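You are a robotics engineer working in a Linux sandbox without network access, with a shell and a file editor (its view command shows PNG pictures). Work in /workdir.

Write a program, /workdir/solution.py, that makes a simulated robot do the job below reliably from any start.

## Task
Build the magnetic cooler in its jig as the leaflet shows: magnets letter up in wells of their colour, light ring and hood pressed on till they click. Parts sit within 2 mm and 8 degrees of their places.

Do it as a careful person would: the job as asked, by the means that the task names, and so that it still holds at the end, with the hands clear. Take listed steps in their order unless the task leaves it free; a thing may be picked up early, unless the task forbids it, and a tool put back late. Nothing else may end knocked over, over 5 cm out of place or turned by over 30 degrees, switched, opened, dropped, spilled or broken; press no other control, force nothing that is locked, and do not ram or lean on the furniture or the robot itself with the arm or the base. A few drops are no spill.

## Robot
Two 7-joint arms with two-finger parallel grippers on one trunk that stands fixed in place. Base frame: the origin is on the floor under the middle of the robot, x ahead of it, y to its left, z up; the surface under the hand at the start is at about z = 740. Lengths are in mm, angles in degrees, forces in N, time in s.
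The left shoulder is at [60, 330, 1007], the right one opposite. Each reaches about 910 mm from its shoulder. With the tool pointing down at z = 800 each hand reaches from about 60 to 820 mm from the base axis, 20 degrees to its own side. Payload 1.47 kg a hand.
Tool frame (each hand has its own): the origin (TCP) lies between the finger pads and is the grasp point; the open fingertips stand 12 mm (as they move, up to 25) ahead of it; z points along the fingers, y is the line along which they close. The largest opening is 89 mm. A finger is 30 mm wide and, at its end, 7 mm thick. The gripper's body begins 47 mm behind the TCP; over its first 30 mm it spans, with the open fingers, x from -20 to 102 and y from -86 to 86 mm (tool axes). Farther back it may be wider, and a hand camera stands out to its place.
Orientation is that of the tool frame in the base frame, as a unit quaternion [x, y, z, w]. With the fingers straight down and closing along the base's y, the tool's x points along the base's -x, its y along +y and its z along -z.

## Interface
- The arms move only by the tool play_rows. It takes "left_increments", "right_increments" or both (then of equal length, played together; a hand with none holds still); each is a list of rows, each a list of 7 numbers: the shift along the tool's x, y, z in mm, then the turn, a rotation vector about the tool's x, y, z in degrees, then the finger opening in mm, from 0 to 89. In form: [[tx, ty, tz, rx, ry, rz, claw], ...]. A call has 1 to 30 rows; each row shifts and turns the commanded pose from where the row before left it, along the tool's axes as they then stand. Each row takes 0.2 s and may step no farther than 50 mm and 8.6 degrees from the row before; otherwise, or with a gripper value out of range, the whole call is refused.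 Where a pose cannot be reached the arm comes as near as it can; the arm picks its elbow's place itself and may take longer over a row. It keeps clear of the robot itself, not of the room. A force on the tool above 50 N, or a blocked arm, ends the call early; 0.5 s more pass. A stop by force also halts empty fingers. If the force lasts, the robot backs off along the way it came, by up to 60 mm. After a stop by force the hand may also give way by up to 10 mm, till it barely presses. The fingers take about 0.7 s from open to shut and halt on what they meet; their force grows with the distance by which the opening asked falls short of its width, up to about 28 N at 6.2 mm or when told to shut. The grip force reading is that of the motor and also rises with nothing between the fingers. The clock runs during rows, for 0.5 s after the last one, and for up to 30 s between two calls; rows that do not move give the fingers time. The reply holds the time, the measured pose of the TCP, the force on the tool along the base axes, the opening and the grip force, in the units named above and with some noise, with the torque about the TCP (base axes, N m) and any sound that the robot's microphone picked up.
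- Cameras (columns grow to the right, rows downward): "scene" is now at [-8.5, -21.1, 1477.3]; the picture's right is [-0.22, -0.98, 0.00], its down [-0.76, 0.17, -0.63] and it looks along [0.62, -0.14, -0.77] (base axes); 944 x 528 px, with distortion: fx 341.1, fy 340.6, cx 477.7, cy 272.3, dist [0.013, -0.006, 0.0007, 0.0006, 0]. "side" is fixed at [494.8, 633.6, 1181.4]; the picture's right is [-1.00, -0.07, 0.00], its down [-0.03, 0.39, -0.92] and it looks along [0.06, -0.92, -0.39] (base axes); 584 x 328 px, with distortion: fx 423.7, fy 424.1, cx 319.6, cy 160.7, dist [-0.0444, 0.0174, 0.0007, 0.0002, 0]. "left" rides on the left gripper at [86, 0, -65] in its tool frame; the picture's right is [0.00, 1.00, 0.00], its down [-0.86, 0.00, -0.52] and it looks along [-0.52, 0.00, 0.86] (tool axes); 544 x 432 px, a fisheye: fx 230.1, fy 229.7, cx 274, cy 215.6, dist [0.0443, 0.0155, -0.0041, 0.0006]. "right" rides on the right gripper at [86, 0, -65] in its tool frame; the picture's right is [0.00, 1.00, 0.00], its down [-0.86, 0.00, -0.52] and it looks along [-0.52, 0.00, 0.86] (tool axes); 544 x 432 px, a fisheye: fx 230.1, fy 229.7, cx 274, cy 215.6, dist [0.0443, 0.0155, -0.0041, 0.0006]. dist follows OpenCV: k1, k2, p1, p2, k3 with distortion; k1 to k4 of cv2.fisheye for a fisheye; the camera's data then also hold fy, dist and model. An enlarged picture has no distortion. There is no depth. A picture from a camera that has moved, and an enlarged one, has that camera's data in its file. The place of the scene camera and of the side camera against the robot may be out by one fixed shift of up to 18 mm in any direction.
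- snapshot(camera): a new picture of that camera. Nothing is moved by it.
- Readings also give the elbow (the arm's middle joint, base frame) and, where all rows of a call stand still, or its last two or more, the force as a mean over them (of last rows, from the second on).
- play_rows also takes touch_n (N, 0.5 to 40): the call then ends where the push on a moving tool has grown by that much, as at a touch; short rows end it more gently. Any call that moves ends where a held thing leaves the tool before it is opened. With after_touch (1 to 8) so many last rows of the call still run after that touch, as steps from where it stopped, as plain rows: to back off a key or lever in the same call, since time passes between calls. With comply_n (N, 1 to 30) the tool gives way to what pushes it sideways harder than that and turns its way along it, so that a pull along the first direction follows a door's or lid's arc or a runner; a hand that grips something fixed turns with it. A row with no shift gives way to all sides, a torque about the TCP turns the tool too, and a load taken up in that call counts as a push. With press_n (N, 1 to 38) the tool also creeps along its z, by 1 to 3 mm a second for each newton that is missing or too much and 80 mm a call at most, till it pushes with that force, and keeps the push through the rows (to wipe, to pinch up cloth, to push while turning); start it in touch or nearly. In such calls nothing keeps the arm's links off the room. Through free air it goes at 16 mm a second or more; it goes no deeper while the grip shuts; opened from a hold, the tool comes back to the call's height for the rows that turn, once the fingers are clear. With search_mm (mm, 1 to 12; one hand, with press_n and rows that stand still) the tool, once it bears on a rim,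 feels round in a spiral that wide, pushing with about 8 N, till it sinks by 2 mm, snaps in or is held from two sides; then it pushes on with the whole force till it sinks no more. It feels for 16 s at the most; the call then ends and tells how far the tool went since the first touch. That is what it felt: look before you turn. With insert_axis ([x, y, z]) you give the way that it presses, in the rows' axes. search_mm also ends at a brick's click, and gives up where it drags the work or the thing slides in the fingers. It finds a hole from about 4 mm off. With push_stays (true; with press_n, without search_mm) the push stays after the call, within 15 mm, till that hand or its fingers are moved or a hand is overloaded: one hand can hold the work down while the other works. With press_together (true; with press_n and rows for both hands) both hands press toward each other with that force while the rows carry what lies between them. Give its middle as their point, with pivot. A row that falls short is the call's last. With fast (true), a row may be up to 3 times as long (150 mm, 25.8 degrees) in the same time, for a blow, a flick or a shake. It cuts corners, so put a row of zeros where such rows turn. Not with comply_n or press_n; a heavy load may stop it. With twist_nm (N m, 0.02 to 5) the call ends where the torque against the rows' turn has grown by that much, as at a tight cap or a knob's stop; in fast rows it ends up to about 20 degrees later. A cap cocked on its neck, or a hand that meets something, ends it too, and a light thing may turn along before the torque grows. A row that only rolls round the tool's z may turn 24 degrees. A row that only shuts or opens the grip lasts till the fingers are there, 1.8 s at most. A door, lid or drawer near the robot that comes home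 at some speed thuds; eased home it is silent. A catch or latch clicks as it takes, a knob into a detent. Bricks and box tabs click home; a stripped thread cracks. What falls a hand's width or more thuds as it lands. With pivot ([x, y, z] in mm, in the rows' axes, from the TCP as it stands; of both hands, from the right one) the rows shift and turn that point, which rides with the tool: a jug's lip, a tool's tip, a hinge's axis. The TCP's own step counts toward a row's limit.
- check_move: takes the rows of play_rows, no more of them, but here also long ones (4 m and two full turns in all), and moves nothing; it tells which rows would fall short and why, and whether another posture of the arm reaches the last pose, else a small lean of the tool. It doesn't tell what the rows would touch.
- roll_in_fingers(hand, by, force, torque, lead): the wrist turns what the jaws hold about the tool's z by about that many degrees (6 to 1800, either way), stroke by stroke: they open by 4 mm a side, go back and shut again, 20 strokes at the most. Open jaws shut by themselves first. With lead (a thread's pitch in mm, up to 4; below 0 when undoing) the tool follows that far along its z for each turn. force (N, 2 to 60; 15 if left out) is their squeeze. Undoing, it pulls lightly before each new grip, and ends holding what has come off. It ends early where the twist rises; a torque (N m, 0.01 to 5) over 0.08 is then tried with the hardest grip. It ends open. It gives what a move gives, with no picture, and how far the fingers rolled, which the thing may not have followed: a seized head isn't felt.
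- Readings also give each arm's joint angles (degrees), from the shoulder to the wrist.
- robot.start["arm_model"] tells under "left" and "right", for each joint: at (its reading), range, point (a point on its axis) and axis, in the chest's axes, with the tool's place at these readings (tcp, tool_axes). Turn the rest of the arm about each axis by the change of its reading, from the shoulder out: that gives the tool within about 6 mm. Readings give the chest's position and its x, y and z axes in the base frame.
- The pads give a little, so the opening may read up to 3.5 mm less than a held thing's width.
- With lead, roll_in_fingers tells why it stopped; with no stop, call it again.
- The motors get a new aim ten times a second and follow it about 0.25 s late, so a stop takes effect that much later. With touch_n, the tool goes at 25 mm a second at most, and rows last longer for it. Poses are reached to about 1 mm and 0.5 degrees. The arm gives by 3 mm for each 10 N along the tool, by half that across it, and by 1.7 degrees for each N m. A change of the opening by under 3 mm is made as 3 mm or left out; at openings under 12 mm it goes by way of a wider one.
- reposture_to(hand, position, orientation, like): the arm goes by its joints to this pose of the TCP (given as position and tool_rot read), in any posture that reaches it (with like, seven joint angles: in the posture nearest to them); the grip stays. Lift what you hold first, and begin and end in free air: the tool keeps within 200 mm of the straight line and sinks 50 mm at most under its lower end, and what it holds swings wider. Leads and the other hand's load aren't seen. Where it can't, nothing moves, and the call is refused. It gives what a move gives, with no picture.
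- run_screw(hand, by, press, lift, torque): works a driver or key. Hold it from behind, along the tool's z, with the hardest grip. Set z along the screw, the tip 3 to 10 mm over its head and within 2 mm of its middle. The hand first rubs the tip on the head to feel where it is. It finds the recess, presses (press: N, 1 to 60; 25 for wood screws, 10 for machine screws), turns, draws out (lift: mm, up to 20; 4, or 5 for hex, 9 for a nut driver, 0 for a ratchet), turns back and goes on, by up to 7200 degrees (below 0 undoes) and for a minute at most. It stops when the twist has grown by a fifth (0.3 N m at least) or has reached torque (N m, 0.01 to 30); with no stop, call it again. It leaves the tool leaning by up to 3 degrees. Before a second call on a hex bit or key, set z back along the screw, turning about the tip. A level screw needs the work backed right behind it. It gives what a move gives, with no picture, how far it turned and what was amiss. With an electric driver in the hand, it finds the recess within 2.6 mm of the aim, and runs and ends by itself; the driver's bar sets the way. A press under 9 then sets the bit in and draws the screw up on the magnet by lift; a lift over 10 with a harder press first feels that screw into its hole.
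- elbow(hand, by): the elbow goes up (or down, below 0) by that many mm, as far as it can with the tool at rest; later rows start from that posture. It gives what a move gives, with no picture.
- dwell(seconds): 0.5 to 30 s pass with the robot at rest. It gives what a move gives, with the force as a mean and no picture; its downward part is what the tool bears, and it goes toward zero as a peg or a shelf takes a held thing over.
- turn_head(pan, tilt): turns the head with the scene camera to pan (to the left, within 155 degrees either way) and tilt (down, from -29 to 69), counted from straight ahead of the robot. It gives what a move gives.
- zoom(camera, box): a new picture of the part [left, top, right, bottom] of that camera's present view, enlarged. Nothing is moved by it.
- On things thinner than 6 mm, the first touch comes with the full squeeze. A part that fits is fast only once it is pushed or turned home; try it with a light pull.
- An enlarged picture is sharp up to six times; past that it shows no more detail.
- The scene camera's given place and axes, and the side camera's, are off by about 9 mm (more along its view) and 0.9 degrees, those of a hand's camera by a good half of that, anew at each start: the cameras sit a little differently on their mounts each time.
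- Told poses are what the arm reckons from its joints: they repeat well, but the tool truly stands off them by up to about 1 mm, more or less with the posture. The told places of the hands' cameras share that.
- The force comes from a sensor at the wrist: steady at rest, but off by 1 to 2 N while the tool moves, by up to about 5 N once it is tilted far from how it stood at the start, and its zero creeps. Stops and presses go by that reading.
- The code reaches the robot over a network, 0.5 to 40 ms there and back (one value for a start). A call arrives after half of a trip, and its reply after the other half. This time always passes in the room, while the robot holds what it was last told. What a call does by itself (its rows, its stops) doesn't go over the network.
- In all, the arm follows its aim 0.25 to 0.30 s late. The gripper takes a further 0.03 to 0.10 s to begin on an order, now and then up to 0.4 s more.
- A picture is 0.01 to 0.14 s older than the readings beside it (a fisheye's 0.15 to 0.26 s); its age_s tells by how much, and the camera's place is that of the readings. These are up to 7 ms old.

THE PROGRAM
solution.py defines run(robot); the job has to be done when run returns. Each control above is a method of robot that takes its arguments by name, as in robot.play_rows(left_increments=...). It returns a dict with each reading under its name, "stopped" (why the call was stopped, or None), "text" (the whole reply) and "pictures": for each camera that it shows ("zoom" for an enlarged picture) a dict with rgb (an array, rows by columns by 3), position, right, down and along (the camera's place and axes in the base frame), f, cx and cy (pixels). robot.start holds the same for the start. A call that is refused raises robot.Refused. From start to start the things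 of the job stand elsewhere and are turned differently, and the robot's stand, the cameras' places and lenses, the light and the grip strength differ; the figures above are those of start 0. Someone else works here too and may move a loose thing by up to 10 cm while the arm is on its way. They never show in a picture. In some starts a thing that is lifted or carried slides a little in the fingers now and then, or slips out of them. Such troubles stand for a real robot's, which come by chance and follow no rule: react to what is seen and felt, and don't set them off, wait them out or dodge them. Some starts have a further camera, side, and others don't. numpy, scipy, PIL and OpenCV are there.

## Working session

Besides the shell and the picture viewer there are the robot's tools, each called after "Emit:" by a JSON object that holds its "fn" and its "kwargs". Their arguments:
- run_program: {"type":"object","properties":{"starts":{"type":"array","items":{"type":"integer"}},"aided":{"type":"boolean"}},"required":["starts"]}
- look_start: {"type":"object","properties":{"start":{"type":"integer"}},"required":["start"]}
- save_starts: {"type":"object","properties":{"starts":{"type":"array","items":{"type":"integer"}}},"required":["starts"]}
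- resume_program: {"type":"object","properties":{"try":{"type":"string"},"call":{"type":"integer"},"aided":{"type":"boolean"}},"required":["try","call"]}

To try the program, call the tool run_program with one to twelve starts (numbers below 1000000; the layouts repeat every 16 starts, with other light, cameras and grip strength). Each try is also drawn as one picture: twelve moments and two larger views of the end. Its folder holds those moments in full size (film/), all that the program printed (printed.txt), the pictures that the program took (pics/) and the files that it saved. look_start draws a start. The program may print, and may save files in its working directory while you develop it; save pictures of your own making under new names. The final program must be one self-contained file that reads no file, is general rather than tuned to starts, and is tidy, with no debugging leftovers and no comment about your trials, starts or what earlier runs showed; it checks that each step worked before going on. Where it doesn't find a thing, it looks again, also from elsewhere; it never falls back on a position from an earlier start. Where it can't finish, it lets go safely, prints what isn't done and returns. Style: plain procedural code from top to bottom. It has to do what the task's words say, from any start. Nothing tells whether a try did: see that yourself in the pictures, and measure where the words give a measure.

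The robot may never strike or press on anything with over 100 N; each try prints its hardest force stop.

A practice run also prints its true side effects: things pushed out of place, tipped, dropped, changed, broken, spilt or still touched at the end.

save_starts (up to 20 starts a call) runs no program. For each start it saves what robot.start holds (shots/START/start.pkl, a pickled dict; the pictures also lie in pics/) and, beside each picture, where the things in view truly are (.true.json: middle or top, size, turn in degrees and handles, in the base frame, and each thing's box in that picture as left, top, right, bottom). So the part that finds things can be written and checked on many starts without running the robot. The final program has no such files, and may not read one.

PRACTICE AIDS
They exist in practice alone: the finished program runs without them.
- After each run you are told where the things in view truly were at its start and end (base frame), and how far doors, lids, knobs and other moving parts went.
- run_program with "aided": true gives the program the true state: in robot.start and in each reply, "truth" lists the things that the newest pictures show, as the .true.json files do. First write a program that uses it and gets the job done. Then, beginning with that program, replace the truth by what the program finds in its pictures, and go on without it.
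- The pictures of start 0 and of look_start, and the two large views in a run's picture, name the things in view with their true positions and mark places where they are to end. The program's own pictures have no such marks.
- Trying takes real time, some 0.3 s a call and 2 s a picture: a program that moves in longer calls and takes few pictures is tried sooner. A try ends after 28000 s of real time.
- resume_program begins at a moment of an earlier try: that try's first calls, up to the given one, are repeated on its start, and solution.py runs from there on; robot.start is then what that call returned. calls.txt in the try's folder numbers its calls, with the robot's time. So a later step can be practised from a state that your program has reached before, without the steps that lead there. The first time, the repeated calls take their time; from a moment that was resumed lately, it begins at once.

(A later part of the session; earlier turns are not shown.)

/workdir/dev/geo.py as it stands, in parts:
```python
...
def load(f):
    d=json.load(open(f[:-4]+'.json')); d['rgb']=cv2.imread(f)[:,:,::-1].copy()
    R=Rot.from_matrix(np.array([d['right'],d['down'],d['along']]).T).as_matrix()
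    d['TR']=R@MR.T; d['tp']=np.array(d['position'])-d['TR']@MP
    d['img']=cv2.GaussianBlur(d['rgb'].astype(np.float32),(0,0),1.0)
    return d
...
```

```bash
cd /workdir; cat src/b_parts.py; cat src/c_robot.py
```

```text
# ---------------------------------------------------------------- the parts

PALLET_THICKNESS = 12.0
JIG_HEIGHT = 12.0
WELLS = [19 * heading(angle) for angle in range(0, 360, 60)]

# The shell in its jig, from the shell's floor. The wells are red and blue in turn.
SHELL = body([tube(0, 50, -JIG_HEIGHT, 0, seen=False), *fence(9.3, 10.8, 4, 0, 4),
              *[tube(6.3, 7.6, 0, 3.5, well) for well in WELLS], *[tube(6.8, 7.6, 3.5, 4, well) for well in WELLS]],
             [(29.95, 0), (49.9, 0)]
             + [(*circle, well) for well in WELLS for circle in ((7.62, 4), (6.3, 3.5), (7.62, 0), (6.3, 0))])

# width: between the fingers. looks: the turn after which a part looks the same. seat: the level of its foot above
# the shell's floor. sinks: how far it goes into its seat. holds: how far above its foot the fingertips may end.
MAGNET = body([tube(0, 6, 0.7, 10), tube(0, 5.3, 0, 0.7)], [(6, 10), (6, 0.7), (5.3, 0)], 10, 0.7,
              width=12, looks=360, square=False, seat=0, sinks=4, holds=(4.8,))
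PARTS = {
    "red magnet": MAGNET,
    "blue magnet": dict(MAGNET, holds=(6.8,)),
    "copper block": body([square(9, 0, 10), *fence(7.8, 9, 9, 10, 12)], [], 12, 1.0,
                         width=18, looks=90, square=True, seat=0, sinks=4, holds=(7.6,)),
    "cooling tile": body([square(7.5, 0, 4)], [], 4, 0.8,
                         width=15, looks=90, square=True, seat=10, sinks=2, holds=(1.0,)),
    "light ring": body([tube(26.85, 30, 1, 8), tube(27.7, 30, 0, 1), tube(25.9, 28.1, 8, 11.2), tube(25.9, 27.25, 11.2, 12)],
                       [(25.9, 12), (27.25, 12), (28.1, 11.2), (28.1, 8), (30.05, 8), (30.05, 0), (26.85, 1), (25.9, 8)],
                       12, 2.5, width=60, looks=360, square=False, seat=0, sinks=4, holds=(1.5,)),
    "heat sink": body([tube(0, 22, 2.5, 4.4), tube(0, 7, 4.4, 13.2, seen=False), tube(0, 2, 13.2, 20),
                       *fence(7.8, 11, 11, 0, 2.5),
                       *[box((7, 22), (-0.5, 0.5), (4.4, 12.5), yaw) for yaw in range(0, 360, 15)]],
                      [(22.05, 2.65), (21.9, 4.4), (6.75, 13.45), (2.02, 20), (1, 21)],
                      21, 3.0, width=44, looks=15, square=False, seat=11.5, sinks=2.5, holds=(3.5,)),
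    "ring fan": body([tube(20.6, 22, 0, 8), tube(2.25, 9, 0, 8, seen=False)],
                     [(22, 8), (22, 0), (20.6, 8), (9, 8), (2.25, 8)],
                     8, 1.5, width=44, looks=360, square=False, seat=25, sinks=7.5, holds=(1.5,)),
    "grille hood": body([tube(26.4, 30, 0, 28), tube(0, 6.8, 26, 28), *[tube(r, r + 1.95, 26, 28) for r in (10.5, 15.5, 20.5)],
                         *[box((6.8, 26.4), (-1, 1), (26, 28), yaw) for yaw in range(0, 360, 60)]],
                        [(30, 0)] + [(r, 28) for r in (6.8, 10.5, 12.45, 15.5, 17.45, 20.5, 22.45, 26.4, 30)],
                        28, 3.0, width=60, looks=60, square=False, seat=8, sinks=4, holds=(10.0,)),
}


# ---------------------------------------------------------------- the hands

HANDS = ("left", "right")
DOWN = turn(180 * Y)
WIDE = 88.0
cell = {}


class Trouble(Exception):
    """A step that didn't work."""


def other(hand):
    return HANDS[hand == "left"]


def tip_reach(opening):
    """How far the fingertips stand ahead of the TCP; the fingers swing on links of 55 mm."""
    return np.sqrt(55 ** 2 - (opening / 2 - 9) ** 2) - 29.9


def finger_solids(opening):
    tip, inner = tip_reach(opening), opening / 2
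    return [box(xs, (inner + ys[0], inner + ys[1]), (tip - zs[1], tip - zs[0]), yaw)
            for yaw in (0, 180)
            for xs, ys, zs in (((-15, 15), (0, 7), (0, 43)), ((-8, 8), (7, 13), (8, 43)),
                               ((-15, 15), (3, 22), (43, 75)), ((-8, 8), (22, 42), (52, 75)))]


def hand_points(opening):
    """Points all over the fingers, and points round the gripper's body, its camera and the wrist."""
    def grid(xs, ys, zs):
        return np.array(list(itertools.product(xs, ys, zs)), float)

    tip, inner = tip_reach(opening), opening / 2
    finger = np.concatenate([grid(np.linspace(-15, 15, 11), inner + np.array([0, 3.5, 7]), tip - np.array([0, 3, 6, 10])),
                             grid((-15, -7, 0, 7, 15), (inner, inner + 7), tip - np.arange(14, 44, 4)),
                             grid((-8, 0, 8), [inner + 13], tip - np.arange(8, 44, 5)),
                             grid((-15, 0, 15), (inner + 3, inner + 22), (tip - 43, tip - 55)),
                             grid((-8, 8), [inner + 40], [tip - 54])])
    bulk = np.concatenate([grid((-20, 0, 20), np.linspace(-1, 1, 7) * max(inner + 44, 62), (-42, -75)),
                           grid((-39, 0, 39), (-52, 0, 52), (-75, -100, -130)),
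                           grid((50, 78, 104), (-18, 18), (-55, -80, -105)),
                           grid((-50, 0, 50), (-50, 0, 50), (-160, -200, -250, -300))])
    return np.concatenate([finger, finger * [1, -1, 1]]), bulk


def measured(hand):
    pose = shift(*cell["reply"][hand + "_position"])
    pose[:3, :3] = Rotation.from_quat(cell["reply"][hand + "_tool_rot"]).as_matrix()
    return pose


def opening_of(hand):
    return cell["reply"][hand + "_opening"]


def force_on(hand):
    return np.array(cell["reply"][hand + "_force"])


def attitude(hand, pose):
    """The tool's spin and lean. At a spin of 0 or 360 its camera faces the shoulder and the wrist is at its end."""
    lean = swing(-Z, pose[:3, 2])
    yaw = bearing(-(turn(-lean) @ pose)[:3, 0])
    return (yaw - bearing(pose[:3, 3] - cell["shoulder"][hand])) % 360, lean


def tool_pose(hand, point, spin, lean=(0, 0, 0)):
    yaw = spin + bearing(point - cell["shoulder"][hand])
    return put_at(turn(lean) @ turn(yaw * Z) @ DOWN, point)


def spare_reach(hand, pose):
    """How much farther the arm could stretch at this pose."""
    wrist = to_local(pose, cell["shoulder"][hand]) + 247 * Z
    return 648 - np.hypot(length(wrist[:2]) - 76, wrist[2])


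def between(hand, start, goal, step, turn_step):
    """Poses on the straight way to the goal; the spin goes the way round that the wrist allows."""
    (spin, lean), (last_spin, last_lean) = attitude(hand, start), attitude(hand, goal)
    change = difference(goal, start)
    sweep = last_spin - spin if length(change[3:]) > 5 or length(change[:3]) > 60 else wrapped(last_spin - spin)
    round_shoulder = bearing(goal[:3, 3] - cell["shoulder"][hand]) - bearing(start[:3, 3] - cell["shoulder"][hand])
    turning = 1.15 * abs(sweep + round_shoulder) + 0.5 * abs(round_shoulder) + length(last_lean - lean)
    count = int(max(length(change[:3]) / step, turning / turn_step)) + 1
    return [tool_pose(hand, start[:3, 3] + share * change[:3], spin + share * sweep, lean + share * (last_lean - lean))
            for share in np.arange(1, count + 1) / count]


def rows_through(hand, goals, step, turn_step):
    poses = [cell["aim"][hand]]
    for goal in goals:
        poses += between(hand, poses[-1], goal, step, turn_step)
    rows = [[*difference(inverse(a) @ b, np.eye(4)).tolist(), float(cell["claw"][hand])]
            for a, b in zip(poses, poses[1:])]
    return rows, poses


def can_follow(hand, goals):
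    rows, _ = rows_through(hand, goals, 200, 45)
    try:
        return "would fall short" not in cell["robot"].check_move(**{hand + "_increments": rows})["text"]
    except cell["robot"].Refused:
        return False


def go(hand, *goals, step=45.0, claw=None, touch=None):
    """Moves through the goals. With a touch force it tells whether it met something on its way."""
    if claw is not None:
        cell["claw"][hand] = claw
    rows, poses = rows_through(hand, goals, step, 8.3)
    options = dict(touch_n=touch) if touch else {}
    rows, poses = rows + [[0, 0, 0, 0, 0, 0, rows[-1][6]]], poses + poses[-1:]
    for first in range(0, len(rows), 30):
        reply = cell["robot"].play_rows(**{hand + "_increments": rows[first:first + 30]}, **options)
        cell["reply"] = reply
        cell["clicked"] |= "click" in reply["text"]
        aim, here = poses[min(first + 30, len(rows))], measured(hand)
        if touch and reply["stopped"] and "as much as was asked" in reply["stopped"]:
            way = unit(aim[:3, 3] - poses[first][:3, 3])
            nearest = min(poses, key=lambda pose: length(difference(here, pose)))
            cell["aim"][hand] = shift(*way * (way @ difference(here, nearest)[:3])) @ nearest
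            return True
        error = difference(here, aim)
        if reply["stopped"] or length(error[:3]) > 4 or length(error[3:]) > 2:
            cell["aim"][hand] = here
            raise Trouble(f"the {hand} arm didn't get to its goal ({reply['stopped'] or 'it fell short'})")
        # The aim is never told, so it is kept in step with what the arm reports.
        cell["aim"][hand] = nudged(aim, 0.15 * error)
    return False


def set_fingers(hand, claw):
    cell["claw"][hand] = claw
    row = [0, 0, 0, 0, 0, 0, float(claw)]
    cell["reply"] = cell["robot"].play_rows(**{hand + "_increments": [row, row]})


def reposture(hand, pose):
    """Takes the empty hand to a pose high in the air, with the elbow up."""
    side = 1 if hand == "left" else -1
    like = [-side * bearing(pose[:3, 3] - cell["shoulder"][hand]), 0, 0, 115, 0, 70,
            side * (attitude(hand, pose)[0] - 180)]
    cell["reply"] = cell["robot"].reposture_to(hand=hand, position=pose[:3, 3].tolist(), like=[float(a) for a in like],
                                               orientation=Rotation.from_matrix(pose[:3, :3]).as_quat().tolist())
    cell["aim"][hand] = measured(hand)


def rest_pose(hand, spin):
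    side = 1 if hand == "left" else -1
    return tool_pose(hand, cell["shoulder"][hand] + [400, side * 130, 10], spin)


# ---------------------------------------------------------------- pictures

def camera_pose(data):
    pose = shift(*data["position"])
    pose[:3, :3] = Rotation.from_matrix(np.array([data["right"], data["down"], data["along"]]).T).as_matrix()
    return pose


NOMINAL_MOUNT = camera_pose(dict(position=(86, 0, -65), right=Y, down=(-0.8557, 0, -0.5174), along=(-0.5174, 0, 0.8557)))


def picture_of(data, hand=None):
    """A picture with its camera's pose, its colour gradients and what stands in front of the lens."""
    rgb = np.asarray(data["rgb"], np.float32)
    smooth = cv2.GaussianBlur(rgb, (0, 0), 1.1)
    slopes = [cv2.Sobel(smooth, cv2.CV_32F, 1 - axis, axis, scale=1 / 8) for axis in (0, 1)]
    grain = max(np.median(np.hypot(length(slopes[0]), length(slopes[1]))[::3, ::3]), 0.3)
    picture = dict(rgb=rgb, slopes=slopes, grain=grain, f=data["f"], middle=np.array([data["cx"], data["cy"]]),
                   pose=camera_pose(data), fingers=[])
    if hand:
        tool = picture["pose"] @ inverse(NOMINAL_MOUNT)
        solids = finger_solids(opening_of(hand)) + [box((-20, 22), (-70, 70), (-80, -44))]
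        picture.update(tool=tool, pose=tool @ cell["mount"][hand], fingers=moved(solids, tool))
    return picture


def project(picture, points):
    local = to_local(picture["pose"], points)
    return picture["f"] * local[..., :2] / np.maximum(local[..., 2:], 1) + picture["middle"]


def sample(image, pixels):
    pixels = np.clip(pixels, -9999, 9999).astype(np.float32)
    return cv2.remap(image, pixels[..., 0], pixels[..., 1], cv2.INTER_LINEAR)


def in_frame(picture, pixels, border=3):
    return ((pixels > border) & (pixels < np.array(picture["rgb"].shape[1::-1]) - 1 - border)).all(-1)


def photograph(hand, point, radius):
    """An enlarged picture, from a hand's camera, of a ball of that radius round the point."""
    lens = cell["lens"][hand]
    local = to_local(measured(hand) @ cell["mount"][hand], point)
    half = max(radius * length(local) / local[2] ** 2, 0.2)
    sides = local[:2] / local[2] + half * np.array([[-1, 0], [0, -1], [1, 0], [0, 1]])
    angles = np.arctan(length(sides))
    bent = angles * np.polyval([*lens["dist"][::-1], 1], angles ** 2)
    pixels = lens["f"] * unit(sides) * bent[:, None] + [lens["cx"], lens["cy"]]
    size = np.array(np.shape(lens["rgb"])[1::-1])
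    low = np.clip(np.floor([pixels[0, 0], pixels[1, 1]]), 0, size - 40)
    high = np.clip(np.ceil([pixels[2, 0], pixels[3, 1]]), low + 40, size)
    time.sleep(0.25)  # a picture is older than the readings, and must not show the arm still moving
    reply = cell["robot"].zoom(camera=hand, box=[int(value) for value in (*low, *high)])
    return picture_of(reply["pictures"]["zoom"], hand)


# ---------------------------------------------------------------- fitting models to pictures

def traced(picture, model, pose, others):
    """The model's visible edge points, and the edges' normals in the picture."""
    points, tangents = outline(model, pose, picture["pose"][:3, 3], [*others, *picture["fingers"]])
    pixels = project(picture, to_world(pose, points))
    along = unit(project(picture, to_world(pose, points + 0.1 * tangents)) - pixels)
    inside = in_frame(picture, pixels)
    return points[inside], along[inside, ::-1] * [1, -1]


def edges_across(picture, pixels, normals, reach):
    """Offsets and weights of the edges that cross each normal within so many pixels."""
    steps = np.arange(-np.ceil(reach), np.ceil(reach) + 1)
    lines = pixels[:, None] + steps[:, None] * normals[:, None]
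    along = normals[:, ::-1] * [-1, 1]
    dx, dy = (sum(sample(slope, lines + k * along[:, None]) for k in (-2.5, 0, 2.5)) / 3 for slope in picture["slopes"])
    across, askew = (length(dx * way[:, None, :1] + dy * way[:, None, 1:]) for way in (normals, along))
    before, peak, after = across[:, :-2], across[:, 1:-1], across[:, 2:]
    found = (peak > before) & (peak >= after) & (peak > 2.5 * askew[:, 1:-1])
    offsets = steps[1:-1] + found * 0.5 * (after - before) / np.maximum(2 * peak - before - after, 1e-6)
    return offsets, found * np.clip(peak / picture["grain"] / 2.5 - 0.5, 0, 1)


def settle(scene, doubts, widths):
    """Finds the numbers with which scene(numbers) lies on the pictures' edges.

    The scene is a list of (picture, model, pose, other solids). Each number is expected within its doubt of zero.
    Edges attract over each of the widths in turn. Returns the numbers and the share of the outline that was seen.
    """
    numbers, doubts = np.zeros(len(doubts)), np.array(doubts, float)
    for width in widths:
        views = scene(numbers)
        varied = [scene(numbers + 0.01 * row) for row in np.eye(len(numbers))]
        terms = []
        for index, (picture, model, pose, others) in enumerate(views):
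            points, normals = traced(picture, model, pose, others)
            if len(points) < 5:
                continue
            pixels = project(picture, to_world(pose, points))
            moves = [project(view[index][0], to_world(view[index][2], points)) - pixels for view in varied]
            spread = max(width * picture["f"] / to_local(picture["pose"], pose[:3, 3])[2], 0.8)
            terms.append(((np.array(moves) * normals).sum(-1).T / 0.01, spread,
                          *edges_across(picture, pixels, normals, 3.5 * spread + 2)))
        if not terms:
            return numbers, 0.0
        change = np.zeros(len(numbers))
        for _ in range(8):
            matrix, pull, seen = np.diag(1 / doubts ** 2), -numbers / doubts ** 2, []
            for slope, spread, offsets, weights in terms:
                near = weights * np.exp(-0.5 * ((offsets - (slope @ change)[:, None]) / spread) ** 2)
                total = near.sum(1) + 1e-9
                # Neighbouring edge points share their errors, so several count as one.
                trust = total / (total + 0.15) / spread ** 2 / 2
                matrix += (slope.T * trust) @ slope
                pull += (slope.T * trust) @ ((near * offsets).sum(1) / total)
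                seen.append(near.max(1))
            change = np.linalg.solve(matrix, pull)
        numbers = numbers + change
    return numbers, np.concatenate(seen).mean()


def refine(model, pictures, pose, doubts=(5, 5, 5, 20, 20, 20), others=(), widths=(0.6, 0.4, 0.25, 0.15, 0.12)):
    """The pose nearby that fits the pictures best, and the share of the outline that was seen."""
    def scene(numbers):
        # The told poses are a little off, and differently so for each picture.
        slack = numbers[6:].reshape(-1, 3)
        slack = slack - slack.mean(0)
        return [(picture, model, shift(*off) @ nudged(pose, numbers), others) for picture, off in zip(pictures, slack)]

    change, seen = settle(scene, [*doubts] + [0.15] * 3 * len(pictures), widths)
    return nudged(pose, change), seen


def edge_field(picture, blur):
    """Edge strength, levelled, as a complex number that points at twice the angle of the edge's normal."""
    slope = picture["slopes"][0] + 1j * picture["slopes"][1]
    energy = (np.abs(slope) ** 2).sum(-1)
    field = (slope ** 2).sum(-1) / (cv2.dilate(energy, np.ones((5, 5))) + (3 * picture["grain"]) ** 2)
    return (cv2.GaussianBlur(field.real, (0, 0), blur) + 1j * cv2.GaussianBlur(field.imag, (0, 0), blur)).astype(np.complex64)


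def best_fit(model, pictures, guesses, doubts=(5, 5, 5, 20, 20, 20), others=(), tries=4):
    """Tries every guess, a pose with its shifts, and refines the most promising ones."""
    fields = [edge_field(picture, 0.45 * picture["f"] / to_local(picture["pose"], guesses[0][0][:3, 3])[2])
              for picture in pictures]
    ranked = []
    for pose, shifts in guesses:
        scores = np.zeros(len(shifts))
        for picture, field in zip(pictures, fields):
            points, normals = traced(picture, model, shift(z=shifts[:, 2].max()) @ pose, others)
            some = np.linspace(0, len(points) - 1, min(len(points), 120)).astype(int)
            pixels = np.rint(project(picture, to_world(pose, points[some]) + shifts[:, None])).astype(int)
            found = field[pixels[..., 1].clip(0, field.shape[0] - 1), pixels[..., 0].clip(0, field.shape[1] - 1)]
            scores += (found @ ((normals[some] @ [1, -1j]) ** 2).astype(np.complex64)).real / (len(some) + 10)
        for _ in range(tries if len(guesses) < tries else 1):
            best = scores.argmax()
            ranked.append((scores[best], shift(*shifts[best]) @ pose))
            scores[length(shifts - shifts[best]) < 1.6] = -1
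    ranked.sort(key=lambda entry: -entry[0])
    return max((refine(model, pictures, pose, doubts, others) for _, pose in ranked[:tries]), key=lambda fit: fit[1])


def lattice(reach, step, levels=(0,)):
    ticks = np.arange(-round(reach / step), round(reach / step) + 1) * step
    return np.array([p for p in itertools.product(ticks, ticks, levels) if np.hypot(p[0], p[1]) <= reach + step / 2])
```

```bash
cd /workdir; cat dev/e6.py; cat dev/off.py; cat dev/c3.py; cat dev/s1.py
```

```text
def run(robot):
    import time,pickle
    st=robot.start
    cell.update(robot=robot,reply=st,clicked=False,lens={h:st['pictures'][h] for h in HANDS},mount={h:NOMINAL_MOUNT for h in HANDS},claw={h:WIDE for h in HANDS})
    cell['shoulder']={h:np.array(st['chest position'])+np.array(st['arm_model'][h]['point'][0])@np.array(st['chest axes']) for h in HANDS}
    cell['aim']={h:measured(h) for h in HANDS}
    SP={'left':90,'right':270};log=[];t0=time.time()
    for h in HANDS: reposture(h,rest_pose(h,SP[h]))
    robot.turn_head(pan=0,tilt=50)
    tr=robot.snapshot(camera='scene')['truth']
    T={t['name']:t for t in st['truth']+tr}
    def shot(h,P,rad,tag):
        p=photograph(h,np.array(P,float),rad);log.append((tag,h,list(P)))
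    C=np.array(T['cooler pallet']['centre'])
    for h,s in zip(HANDS,(1,-1)):
        go(h,put_at(turn(s*90*Z)@DOWN,C+[0,s*215,275]))
        for x,y in itertools.product((-105,105),(90,275)): shot(h,C+[x,s*y,0],115,'survey')
        go(h,rest_pose(h,SP[h]))
    def look(h,tag,P,spin,x,z,rad,lean=0):
        P=np.array(P,float)
        if h=='left':spin=360-spin
        g=tool_pose(h,P,spin)@turn(lean*Y)@shift(-x,0,-z)
        while spare_reach(h,g)<15: g=shift(*-10*heading(bearing(P-cell['shoulder'][h])))@g
        try: go(h,g)
        except Trouble as e: print(tag,spin,e)
        shot(h,P,rad,tag)
    for h in HANDS:
        P=T['cooler shell']['centre']
        go(h,tool_pose(h,C+[-50,0,170],SP[h]))
        for a in[(320,0,60),(320,80,120),(230,0,60),(140,0,60),(140,70,80),(230,70,110)]: look(h,'cal',P,*a,34)
        top=tool_pose(h,np.array(P)+(tip_reach(0)+5)*Z-40*heading(bearing(P-cell['shoulder'][h])),SP[h])
        try:
            go(h,shift(z=40)@top,top,claw=0);go(h,shift(z=-10)@top,step=1,touch=2);log.append(('touch',h,measured(h)[2,3]-tip_reach(opening_of(h))))
        except Trouble as e: print(e)
        go(h,shift(z=60)@cell['aim'][h],claw=WIDE)
        for t in tr:
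            rad={'heat sink':32,'light ring':40,'grille hood':42,'ring fan':30,'copper block':18,'cooling tile':18,'disc magnet':18}.get(t['name'])
            if not rad or (t['centre'][1]>0)!=(h=='left'):continue
            if t['name']=='disc magnet' and not t['tilt'] and sum(l[0]==t['name'] for l in log)>=4: continue
            for a in[(290,86,70),(290,0,60)]: look(h,t['name'],t['centre'],*a,rad)
            if t['name']!='disc magnet':look(h,t['name'],t['centre'],290,-10,65,rad,-25)
        go(h,shift(z=50)@cell['aim'][h],rest_pose(h,SP[h]))
    pickle.dump((log,tr),open('log.pkl','wb'));print(time.time()-t0)
import glob,json,time,pickle,sys
for f in sorted(glob.glob('/workdir/src/*.py')): exec(compile(open(f).read(),f,'exec'))
np.set_printoptions(precision=2,suppress=True,linewidth=200)
cell.update(mount={h:NOMINAL_MOUNT for h in HANDS},reply={'left_opening':88,'right_opening':88})
def raw(f):
    d=json.load(open(f[:-4]+'.json')); d['rgb']=cv2.imread(f)[:,:,::-1].copy();return d
def zooms(run): return sorted(glob.glob(f'/workdir/runs/{run:03d}_*/pics/*zoom.png'))
def show(pic,model,pose,size=600,others=(),pad=10,gamma=.7):
    P,n=traced(pic,model,pose,others)
    if len(P)<2: return cv2.resize(pic['rgb'].astype(np.uint8),(size,size))[:,:,::-1].copy()
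    uv=project(pic,to_world(pose,P))
    s=size/(np.ptp(uv,axis=0).max()+2*pad);lo=(uv.min(0)+uv.max(0))/2-size/s/2
    im=cv2.warpAffine((255*(pic['rgb']/255)**gamma).astype(np.uint8),np.array([[s,0,-lo[0]*s],[0,s,-lo[1]*s]]),(size,size),flags=cv2.INTER_CUBIC)
    for u in (uv-lo)*s: cv2.circle(im,tuple(np.round(u*8).astype(int)),8,(255,0,255),-1,cv2.LINE_AA,3)
    return im[:,:,::-1].copy()
def sheet(ims,cols,f='/tmp/a.png'):
    ims=list(ims)
    while len(ims)%cols: ims.append(ims[0]*0)
    cv2.imwrite(f,np.vstack([np.hstack(ims[i:i+cols]) for i in range(0,len(ims),cols)]))
from off import *
from scipy.optimize import least_squares
def dataset(d):
    log,tr=pickle.load(open(d+'/log.pkl','rb'));fs=iter(sorted(glob.glob(d+'/pics/*zoom.png')))
    return [(t,h,P,None if t=='touch' else next(fs)) for t,h,P in log],tr
if __name__=='__main__':
  for d in sorted(glob.glob('../runs/%s_*'%sys.argv[1])):
    log,tr=dataset(d);M={}
    for h in HANDS:
        cell['mount'][h]=NOMINAL_MOUNT
        L=[l for l in log if l[0]=='cal' and l[1]==h];z=[l[2] for l in log if l[0]=='touch' and l[1]==h];z=z[0] if z else 764
        pics=[picture_of(raw(l[3]),h) for l in L]
        g=put_at(turn(-90*Z),[*L[0][2][:2],z])
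        fits=[best_fit(SHELL,[p],[(g,lattice(14,1,(-8,-4,0,4,8)))],(5,5,5,1,1,5),tries=2)[0] for p in pics]
        def res(x):
            m=NOMINAL_MOUNT@nudged(np.eye(4),x[:6])
            return np.r_[np.hstack([difference(p['tool']@m@inverse(p['pose'])@q,nudged(g,x[6:]))/.2 for p,q in zip(pics,fits)]),x[:6]/[6,6,6,.6,.6,.6],x[8]/.05,x[9:11]/.1]
        r=least_squares(res,np.zeros(12));e=r.fun[:36].reshape(6,6)*.2
        print(d[-8:],h,round(z,2),r.x,'rms',np.sqrt((e**2).mean(0)),round(pics[0]['grain'],2))
        M[h]=NOMINAL_MOUNT@nudged(np.eye(4),r.x[:6])
    pickle.dump(M,open(d+'/mount.pkl','wb'))
from c3 import *
ims=[]
for d in sorted(glob.glob('../runs/009_*')):
    log,tr=dataset(d);cell['mount']=pickle.load(open(d+'/mount.pkl','rb'))
    L=[l for l in log if l[0]=='survey'];C=np.mean([l[2] for l in L],0)
    xs,ys=np.arange(-210,210,.8),np.arange(-370,370,.8)
    G=C+np.stack(np.broadcast_arrays(-xs[:,None],-ys[None],0),-1);mos=np.zeros(G.shape,np.uint8);best=np.full(G.shape[:2],1e9)
    for l in L:
        p=picture_of(raw(l[3]),l[1]);uv=project(p,G);dd=length(G-l[2]);ok=in_frame(p,uv)&(dd<best)
        mos[ok]=sample(p['rgb'],uv)[ok];best[ok]=dd[ok]
        o=f"{d[-3:]} {l[1][0]} f{p['f']:.0f} med{np.median(p['rgb'].reshape(-1,3),0).astype(int)} "
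        for t in tr:
            if t['size'][0]<70 and np.abs(np.array(t['centre'])-l[2])[:2].max()<100 and t['name'].split()[1] in('magnet','block','fan','tile'):
                P=np.array([np.array(t['centre'])+4.8*heading(a)+t['size'][2]/2*Z for a in range(0,360,20)])
                o+=t['name'].split()[1][0]+str(np.median(sample(p['rgb'],project(p,P)[None])[0],0).astype(int))
        print(o)
    ims.append(mos[:,:,::-1])
sheet(ims,2)
```

```bash
cd /workdir/dev; sed -i "s/t\['size'\]\[0\]<70/t.get('size',[99])[0]<70/" s1.py; python s1.py && echo OK
```

```text
rt0 l f385 med[ 88 120 117] m[ 88 121 205]m[ 95 128 210]
rt0 l f758 med[108 130 129] m[ 55  89 160]
rt0 l f384 med[ 90 123 117] t[254 254 254]f[254 206  88]
rt0 l f758 med[ 96 130 128] m[237 104 103]m[229 105 104]b[85 62 44]
rt0 r f387 med[ 73 109 113] m[132 166 242]
rt0 r f763 med[ 83 119 125] 
rt0 r f391 med[ 82 125 128] m[207 130 138]
rt0 r f766 med[ 77 112 115] 
t15 l f386 med[ 76 106 101] 
t15 l f765 med[102 119 119] 
t15 l f386 med[ 92 130 123] m[119 143 207]b[146  93  62]t[254 254 254]
t15 l f758 med[ 84 117 112] m[ 86 119 198]m[201  92  91]m[ 92 120 190]
t15 r f384 med[ 88 116 119] m[214  99 104]m[193  93  97]
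t15 r f759 med[ 88 114 119] 
t15 r f382 med[101 137 138] b[150  97  71]
t15 r f758 med[ 86 111 113] 
rt2 l f389 med[ 81 119 119] 
rt2 l f765 med[102 124 132] m[130 155 221]m[114 142 208]
rt2 l f388 med[ 94 137 136] m[212 124 129]b[254 211 156]t[254 254 254]
rt2 l f758 med[ 90 129 131] m[ 89 127 215]
rt2 r f391 med[ 82 111 111] m[196 107 110]m[191  96 100]
rt2 r f760 med[ 89 108 112] 
rt2 r f391 med[ 93 130 129] 
rt2 r f760 med[ 82 108 108] 
rt9 l f382 med[ 86 116 109] m[ 84 115 177]b[254 180 119]
rt9 l f752 med[100 117 115] m[188 100  97]
rt9 l f384 med[ 97 135 126] m[228  98  92]t[254 254 254]
rt9 l f758 med[ 90 125 118] m[202 102  99]
rt9 r f389 med[ 88 121 119] m[ 86 124 209]m[ 93 126 205]f[254 229 152]
rt9 r f758 med[ 92 122 122] 
rt9 r f388 med[ 96 134 129] 
rt9 r f760 med[ 93 118 118] 
OK
```

View /workdir/start0/pics/000_scene.png

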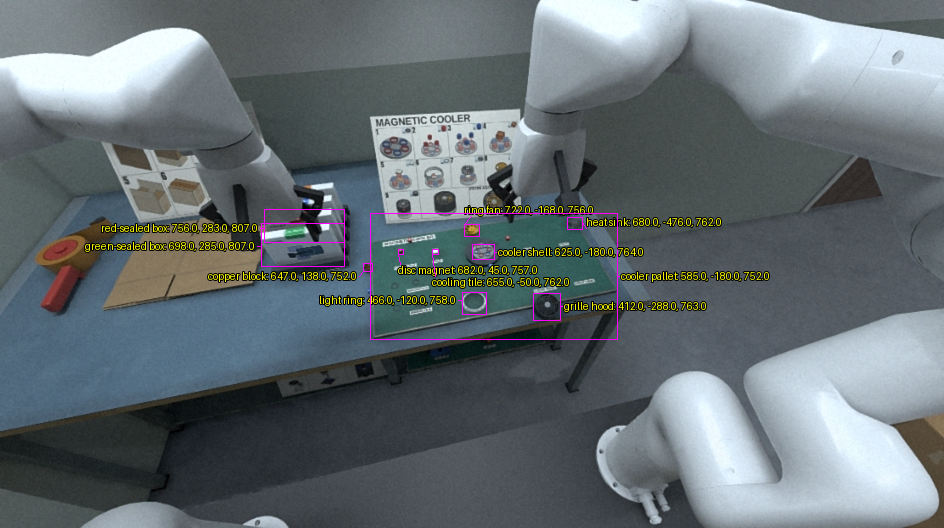

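View /tmp/a.png

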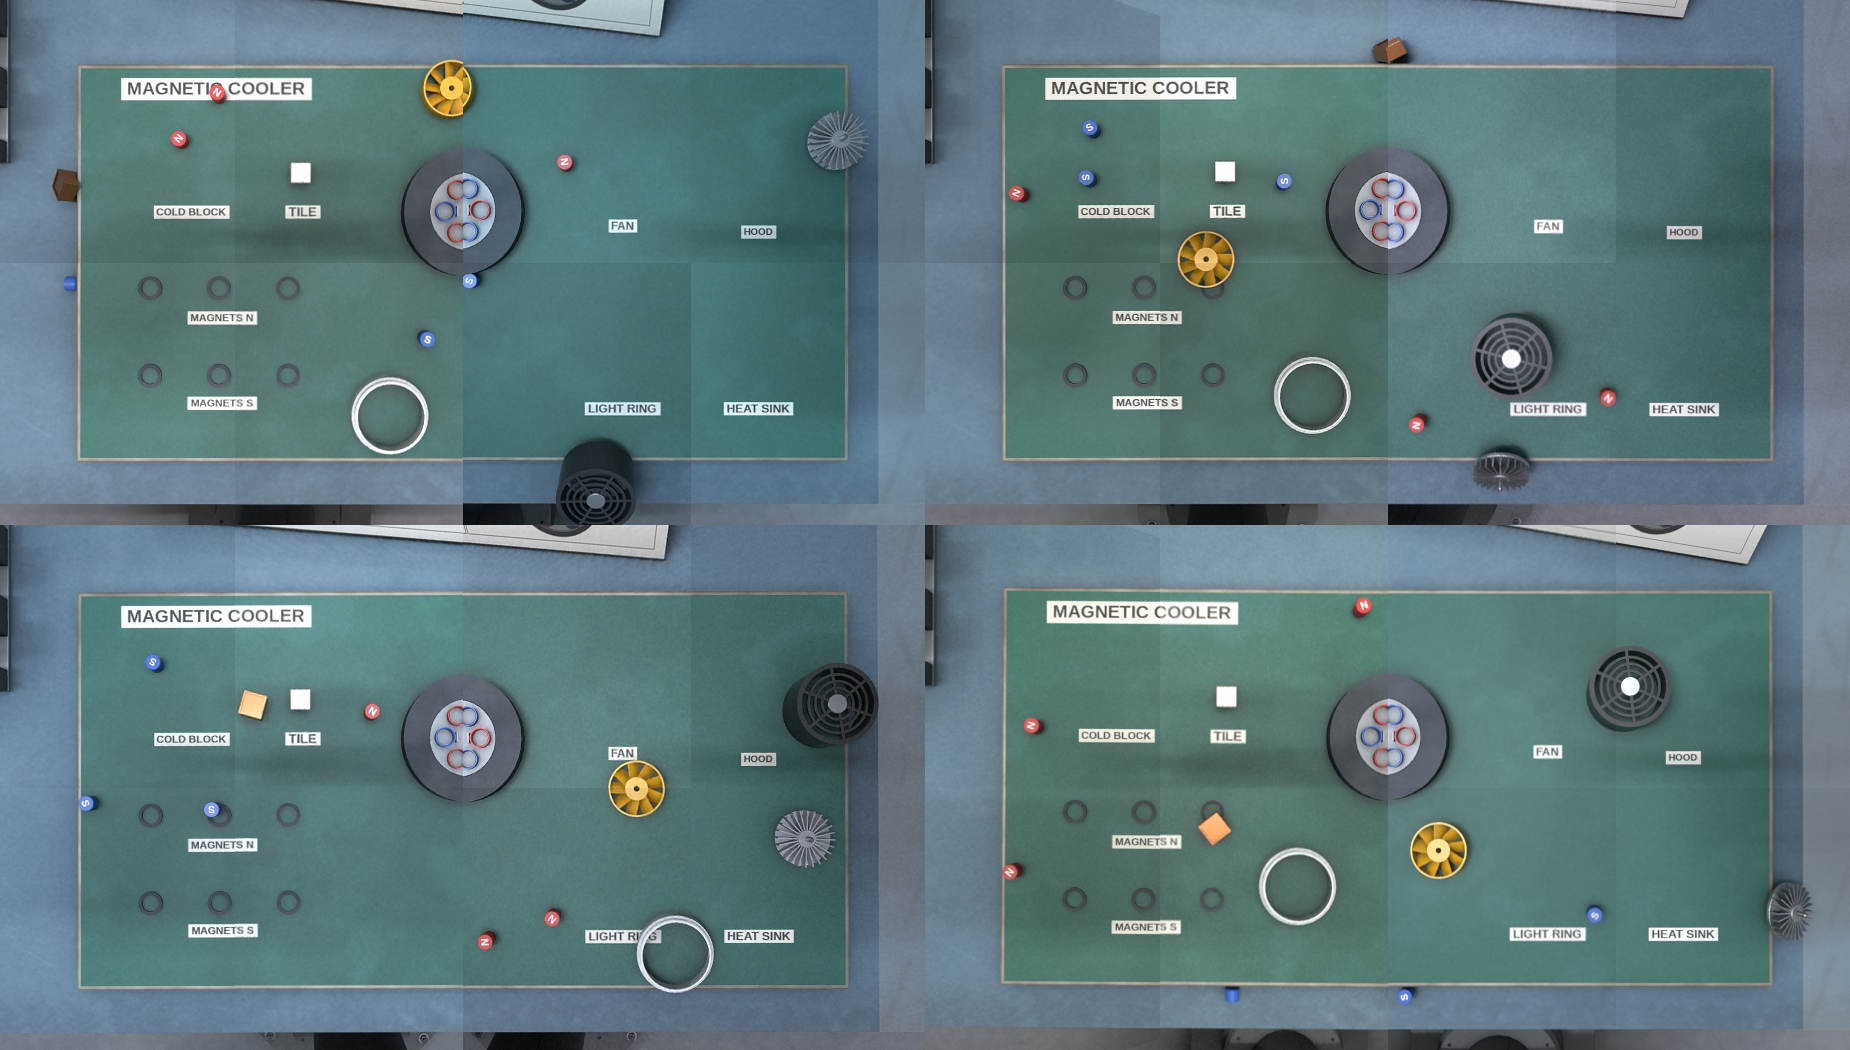

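```bash
cd /workdir; python - <<'E'
import json,glob,numpy as np
for s in range(16):
    T={}
    for f in glob.glob(f'shots/{s}/pics/*.true.json'):
        d=json.load(open(f)); d=d if isinstance(d,list) else d.get('things',d)
        for t in d: T[(t['name'],tuple(t.get('centre',[0])))]=t
    P=[t for k,t in T.items() if k[0]=='cooler pallet'][0]; C=np.array(P['centre'])
    o=f'{s} {C[:2]} '
    for k,t in T.items():
        if 'centre' in t and k[0] not in('cooler pallet','disc magnet','copper block','cooling tile','light ring','heat sink','ring fan','grille hood','cooler shell') and abs(t['centre'][1]-C[1])<650:
            o+=f"| {k[0][:9]} {(np.array(t['centre'])-C).astype(int)} {t.get('size')} {t.get('turn',t.get('yaw'))} "
    print(o)
print(P); print([t for k,t in T.items() if k[0]=='disc magnet'][0])
E
cat runs/009_start0/calls.txt | head -20
```

```text
0 [ 585. -180.] | green-sea [113 465  55] [165.0, 25.0, 126.0] -90.0 | red-seale [171 463  55] [165.0, 25.0, 126.0] -90.0 
1 [ 485. -130.] | cooler le [319 110 121] [420.0, 193.0, 265.0] -78.0 | green-sea [113 465  55] [165.0, 25.0, 126.0] -90.0 
2 [485. -30.] | green-sea [113 465  55] [165.0, 25.0, 126.0] -90.0 | red-seale [171 463  55] [165.0, 25.0, 126.0] -90.0 
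3 [ 535. -130.] 
4 [635. -30.] 
5 [635.  20.] | green-sea [113 465  55] [165.0, 25.0, 126.0] -90.0 | red-seale [171 463  55] [165.0, 25.0, 126.0] -90.0 
6 [485. -30.] 
7 [485.  20.] | green-sea [113 465  55] [165.0, 25.0, 126.0] -90.0 | red-seale [171 463  55] [165.0, 25.0, 126.0] -90.0 | blue-seal [229 465  55] [165.0, 25.0, 126.0] -90.0 
8 [ 535. -130.] | green-sea [113 465  55] [165.0, 25.0, 126.0] -90.0 | red-seale [171 463  55] [165.0, 25.0, 126.0] -90.0 
9 [635.  20.] 
10 [ 485. -180.] | green-sea [113 465  55] [165.0, 25.0, 126.0] -90.0 | red-seale [171 463  55] [165.0, 25.0, 126.0] -90.0 
11 [585.  20.] 
12 [ 585. -130.] | green-sea [113 465  55] [165.0, 25.0, 126.0] -90.0 | red-seale [171 463  55] [165.0, 25.0, 126.0] -90.0 
13 [ 585. -130.] | green-sea [113 465  55] [165.0, 25.0, 126.0] -90.0 | red-seale [171 463  55] [165.0, 25.0, 126.0] -90.0 
14 [485. -80.] 
15 [ 535. -130.] | green-sea [113 465  55] [165.0, 25.0, 126.0] -90.0 | red-seale [171 463  55] [165.0, 25.0, 126.0] -90.0 
{'name': 'cooler pallet', 'centre': [535.0, -130.0, 752.0], 'size': [620.0, 320.0, 24.0], 'yaw': -90.0, 'tilt': 0, 'foot_top_z': [740.0, 764.0], 'box': [7, 108, 274, 268]}
{'name': 'disc magnet', 'centre': [409.0, -156.0, 757.0], 'size': [12.0, 12.0, 10.0], 'yaw': -10.0, 'tilt': 0, 'foot_top_z': [752.0, 762.0], 'box': [87, 142, 96, 151]}
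1 2.4 s reposture_to
2 5.0 s reposture_to
3 6.2 s turn_head
4 6.2 s snapshot
5 9.1 s play_rows
6 9.3 s zoom
7 9.6 s zoom
8 9.9 s zoom
9 10.2 s zoom
10 13.0 s play_rows
11 14.7 s play_rows
12 15.0 s zoom
13 15.3 s zoom
14 15.6 s zoom
15 15.9 s zoom
16 17.6 s play_rows
17 21.5 s play_rows
18 23.8 s play_rows
19 24.0 s zoom
20 25.2 s play_rows
```

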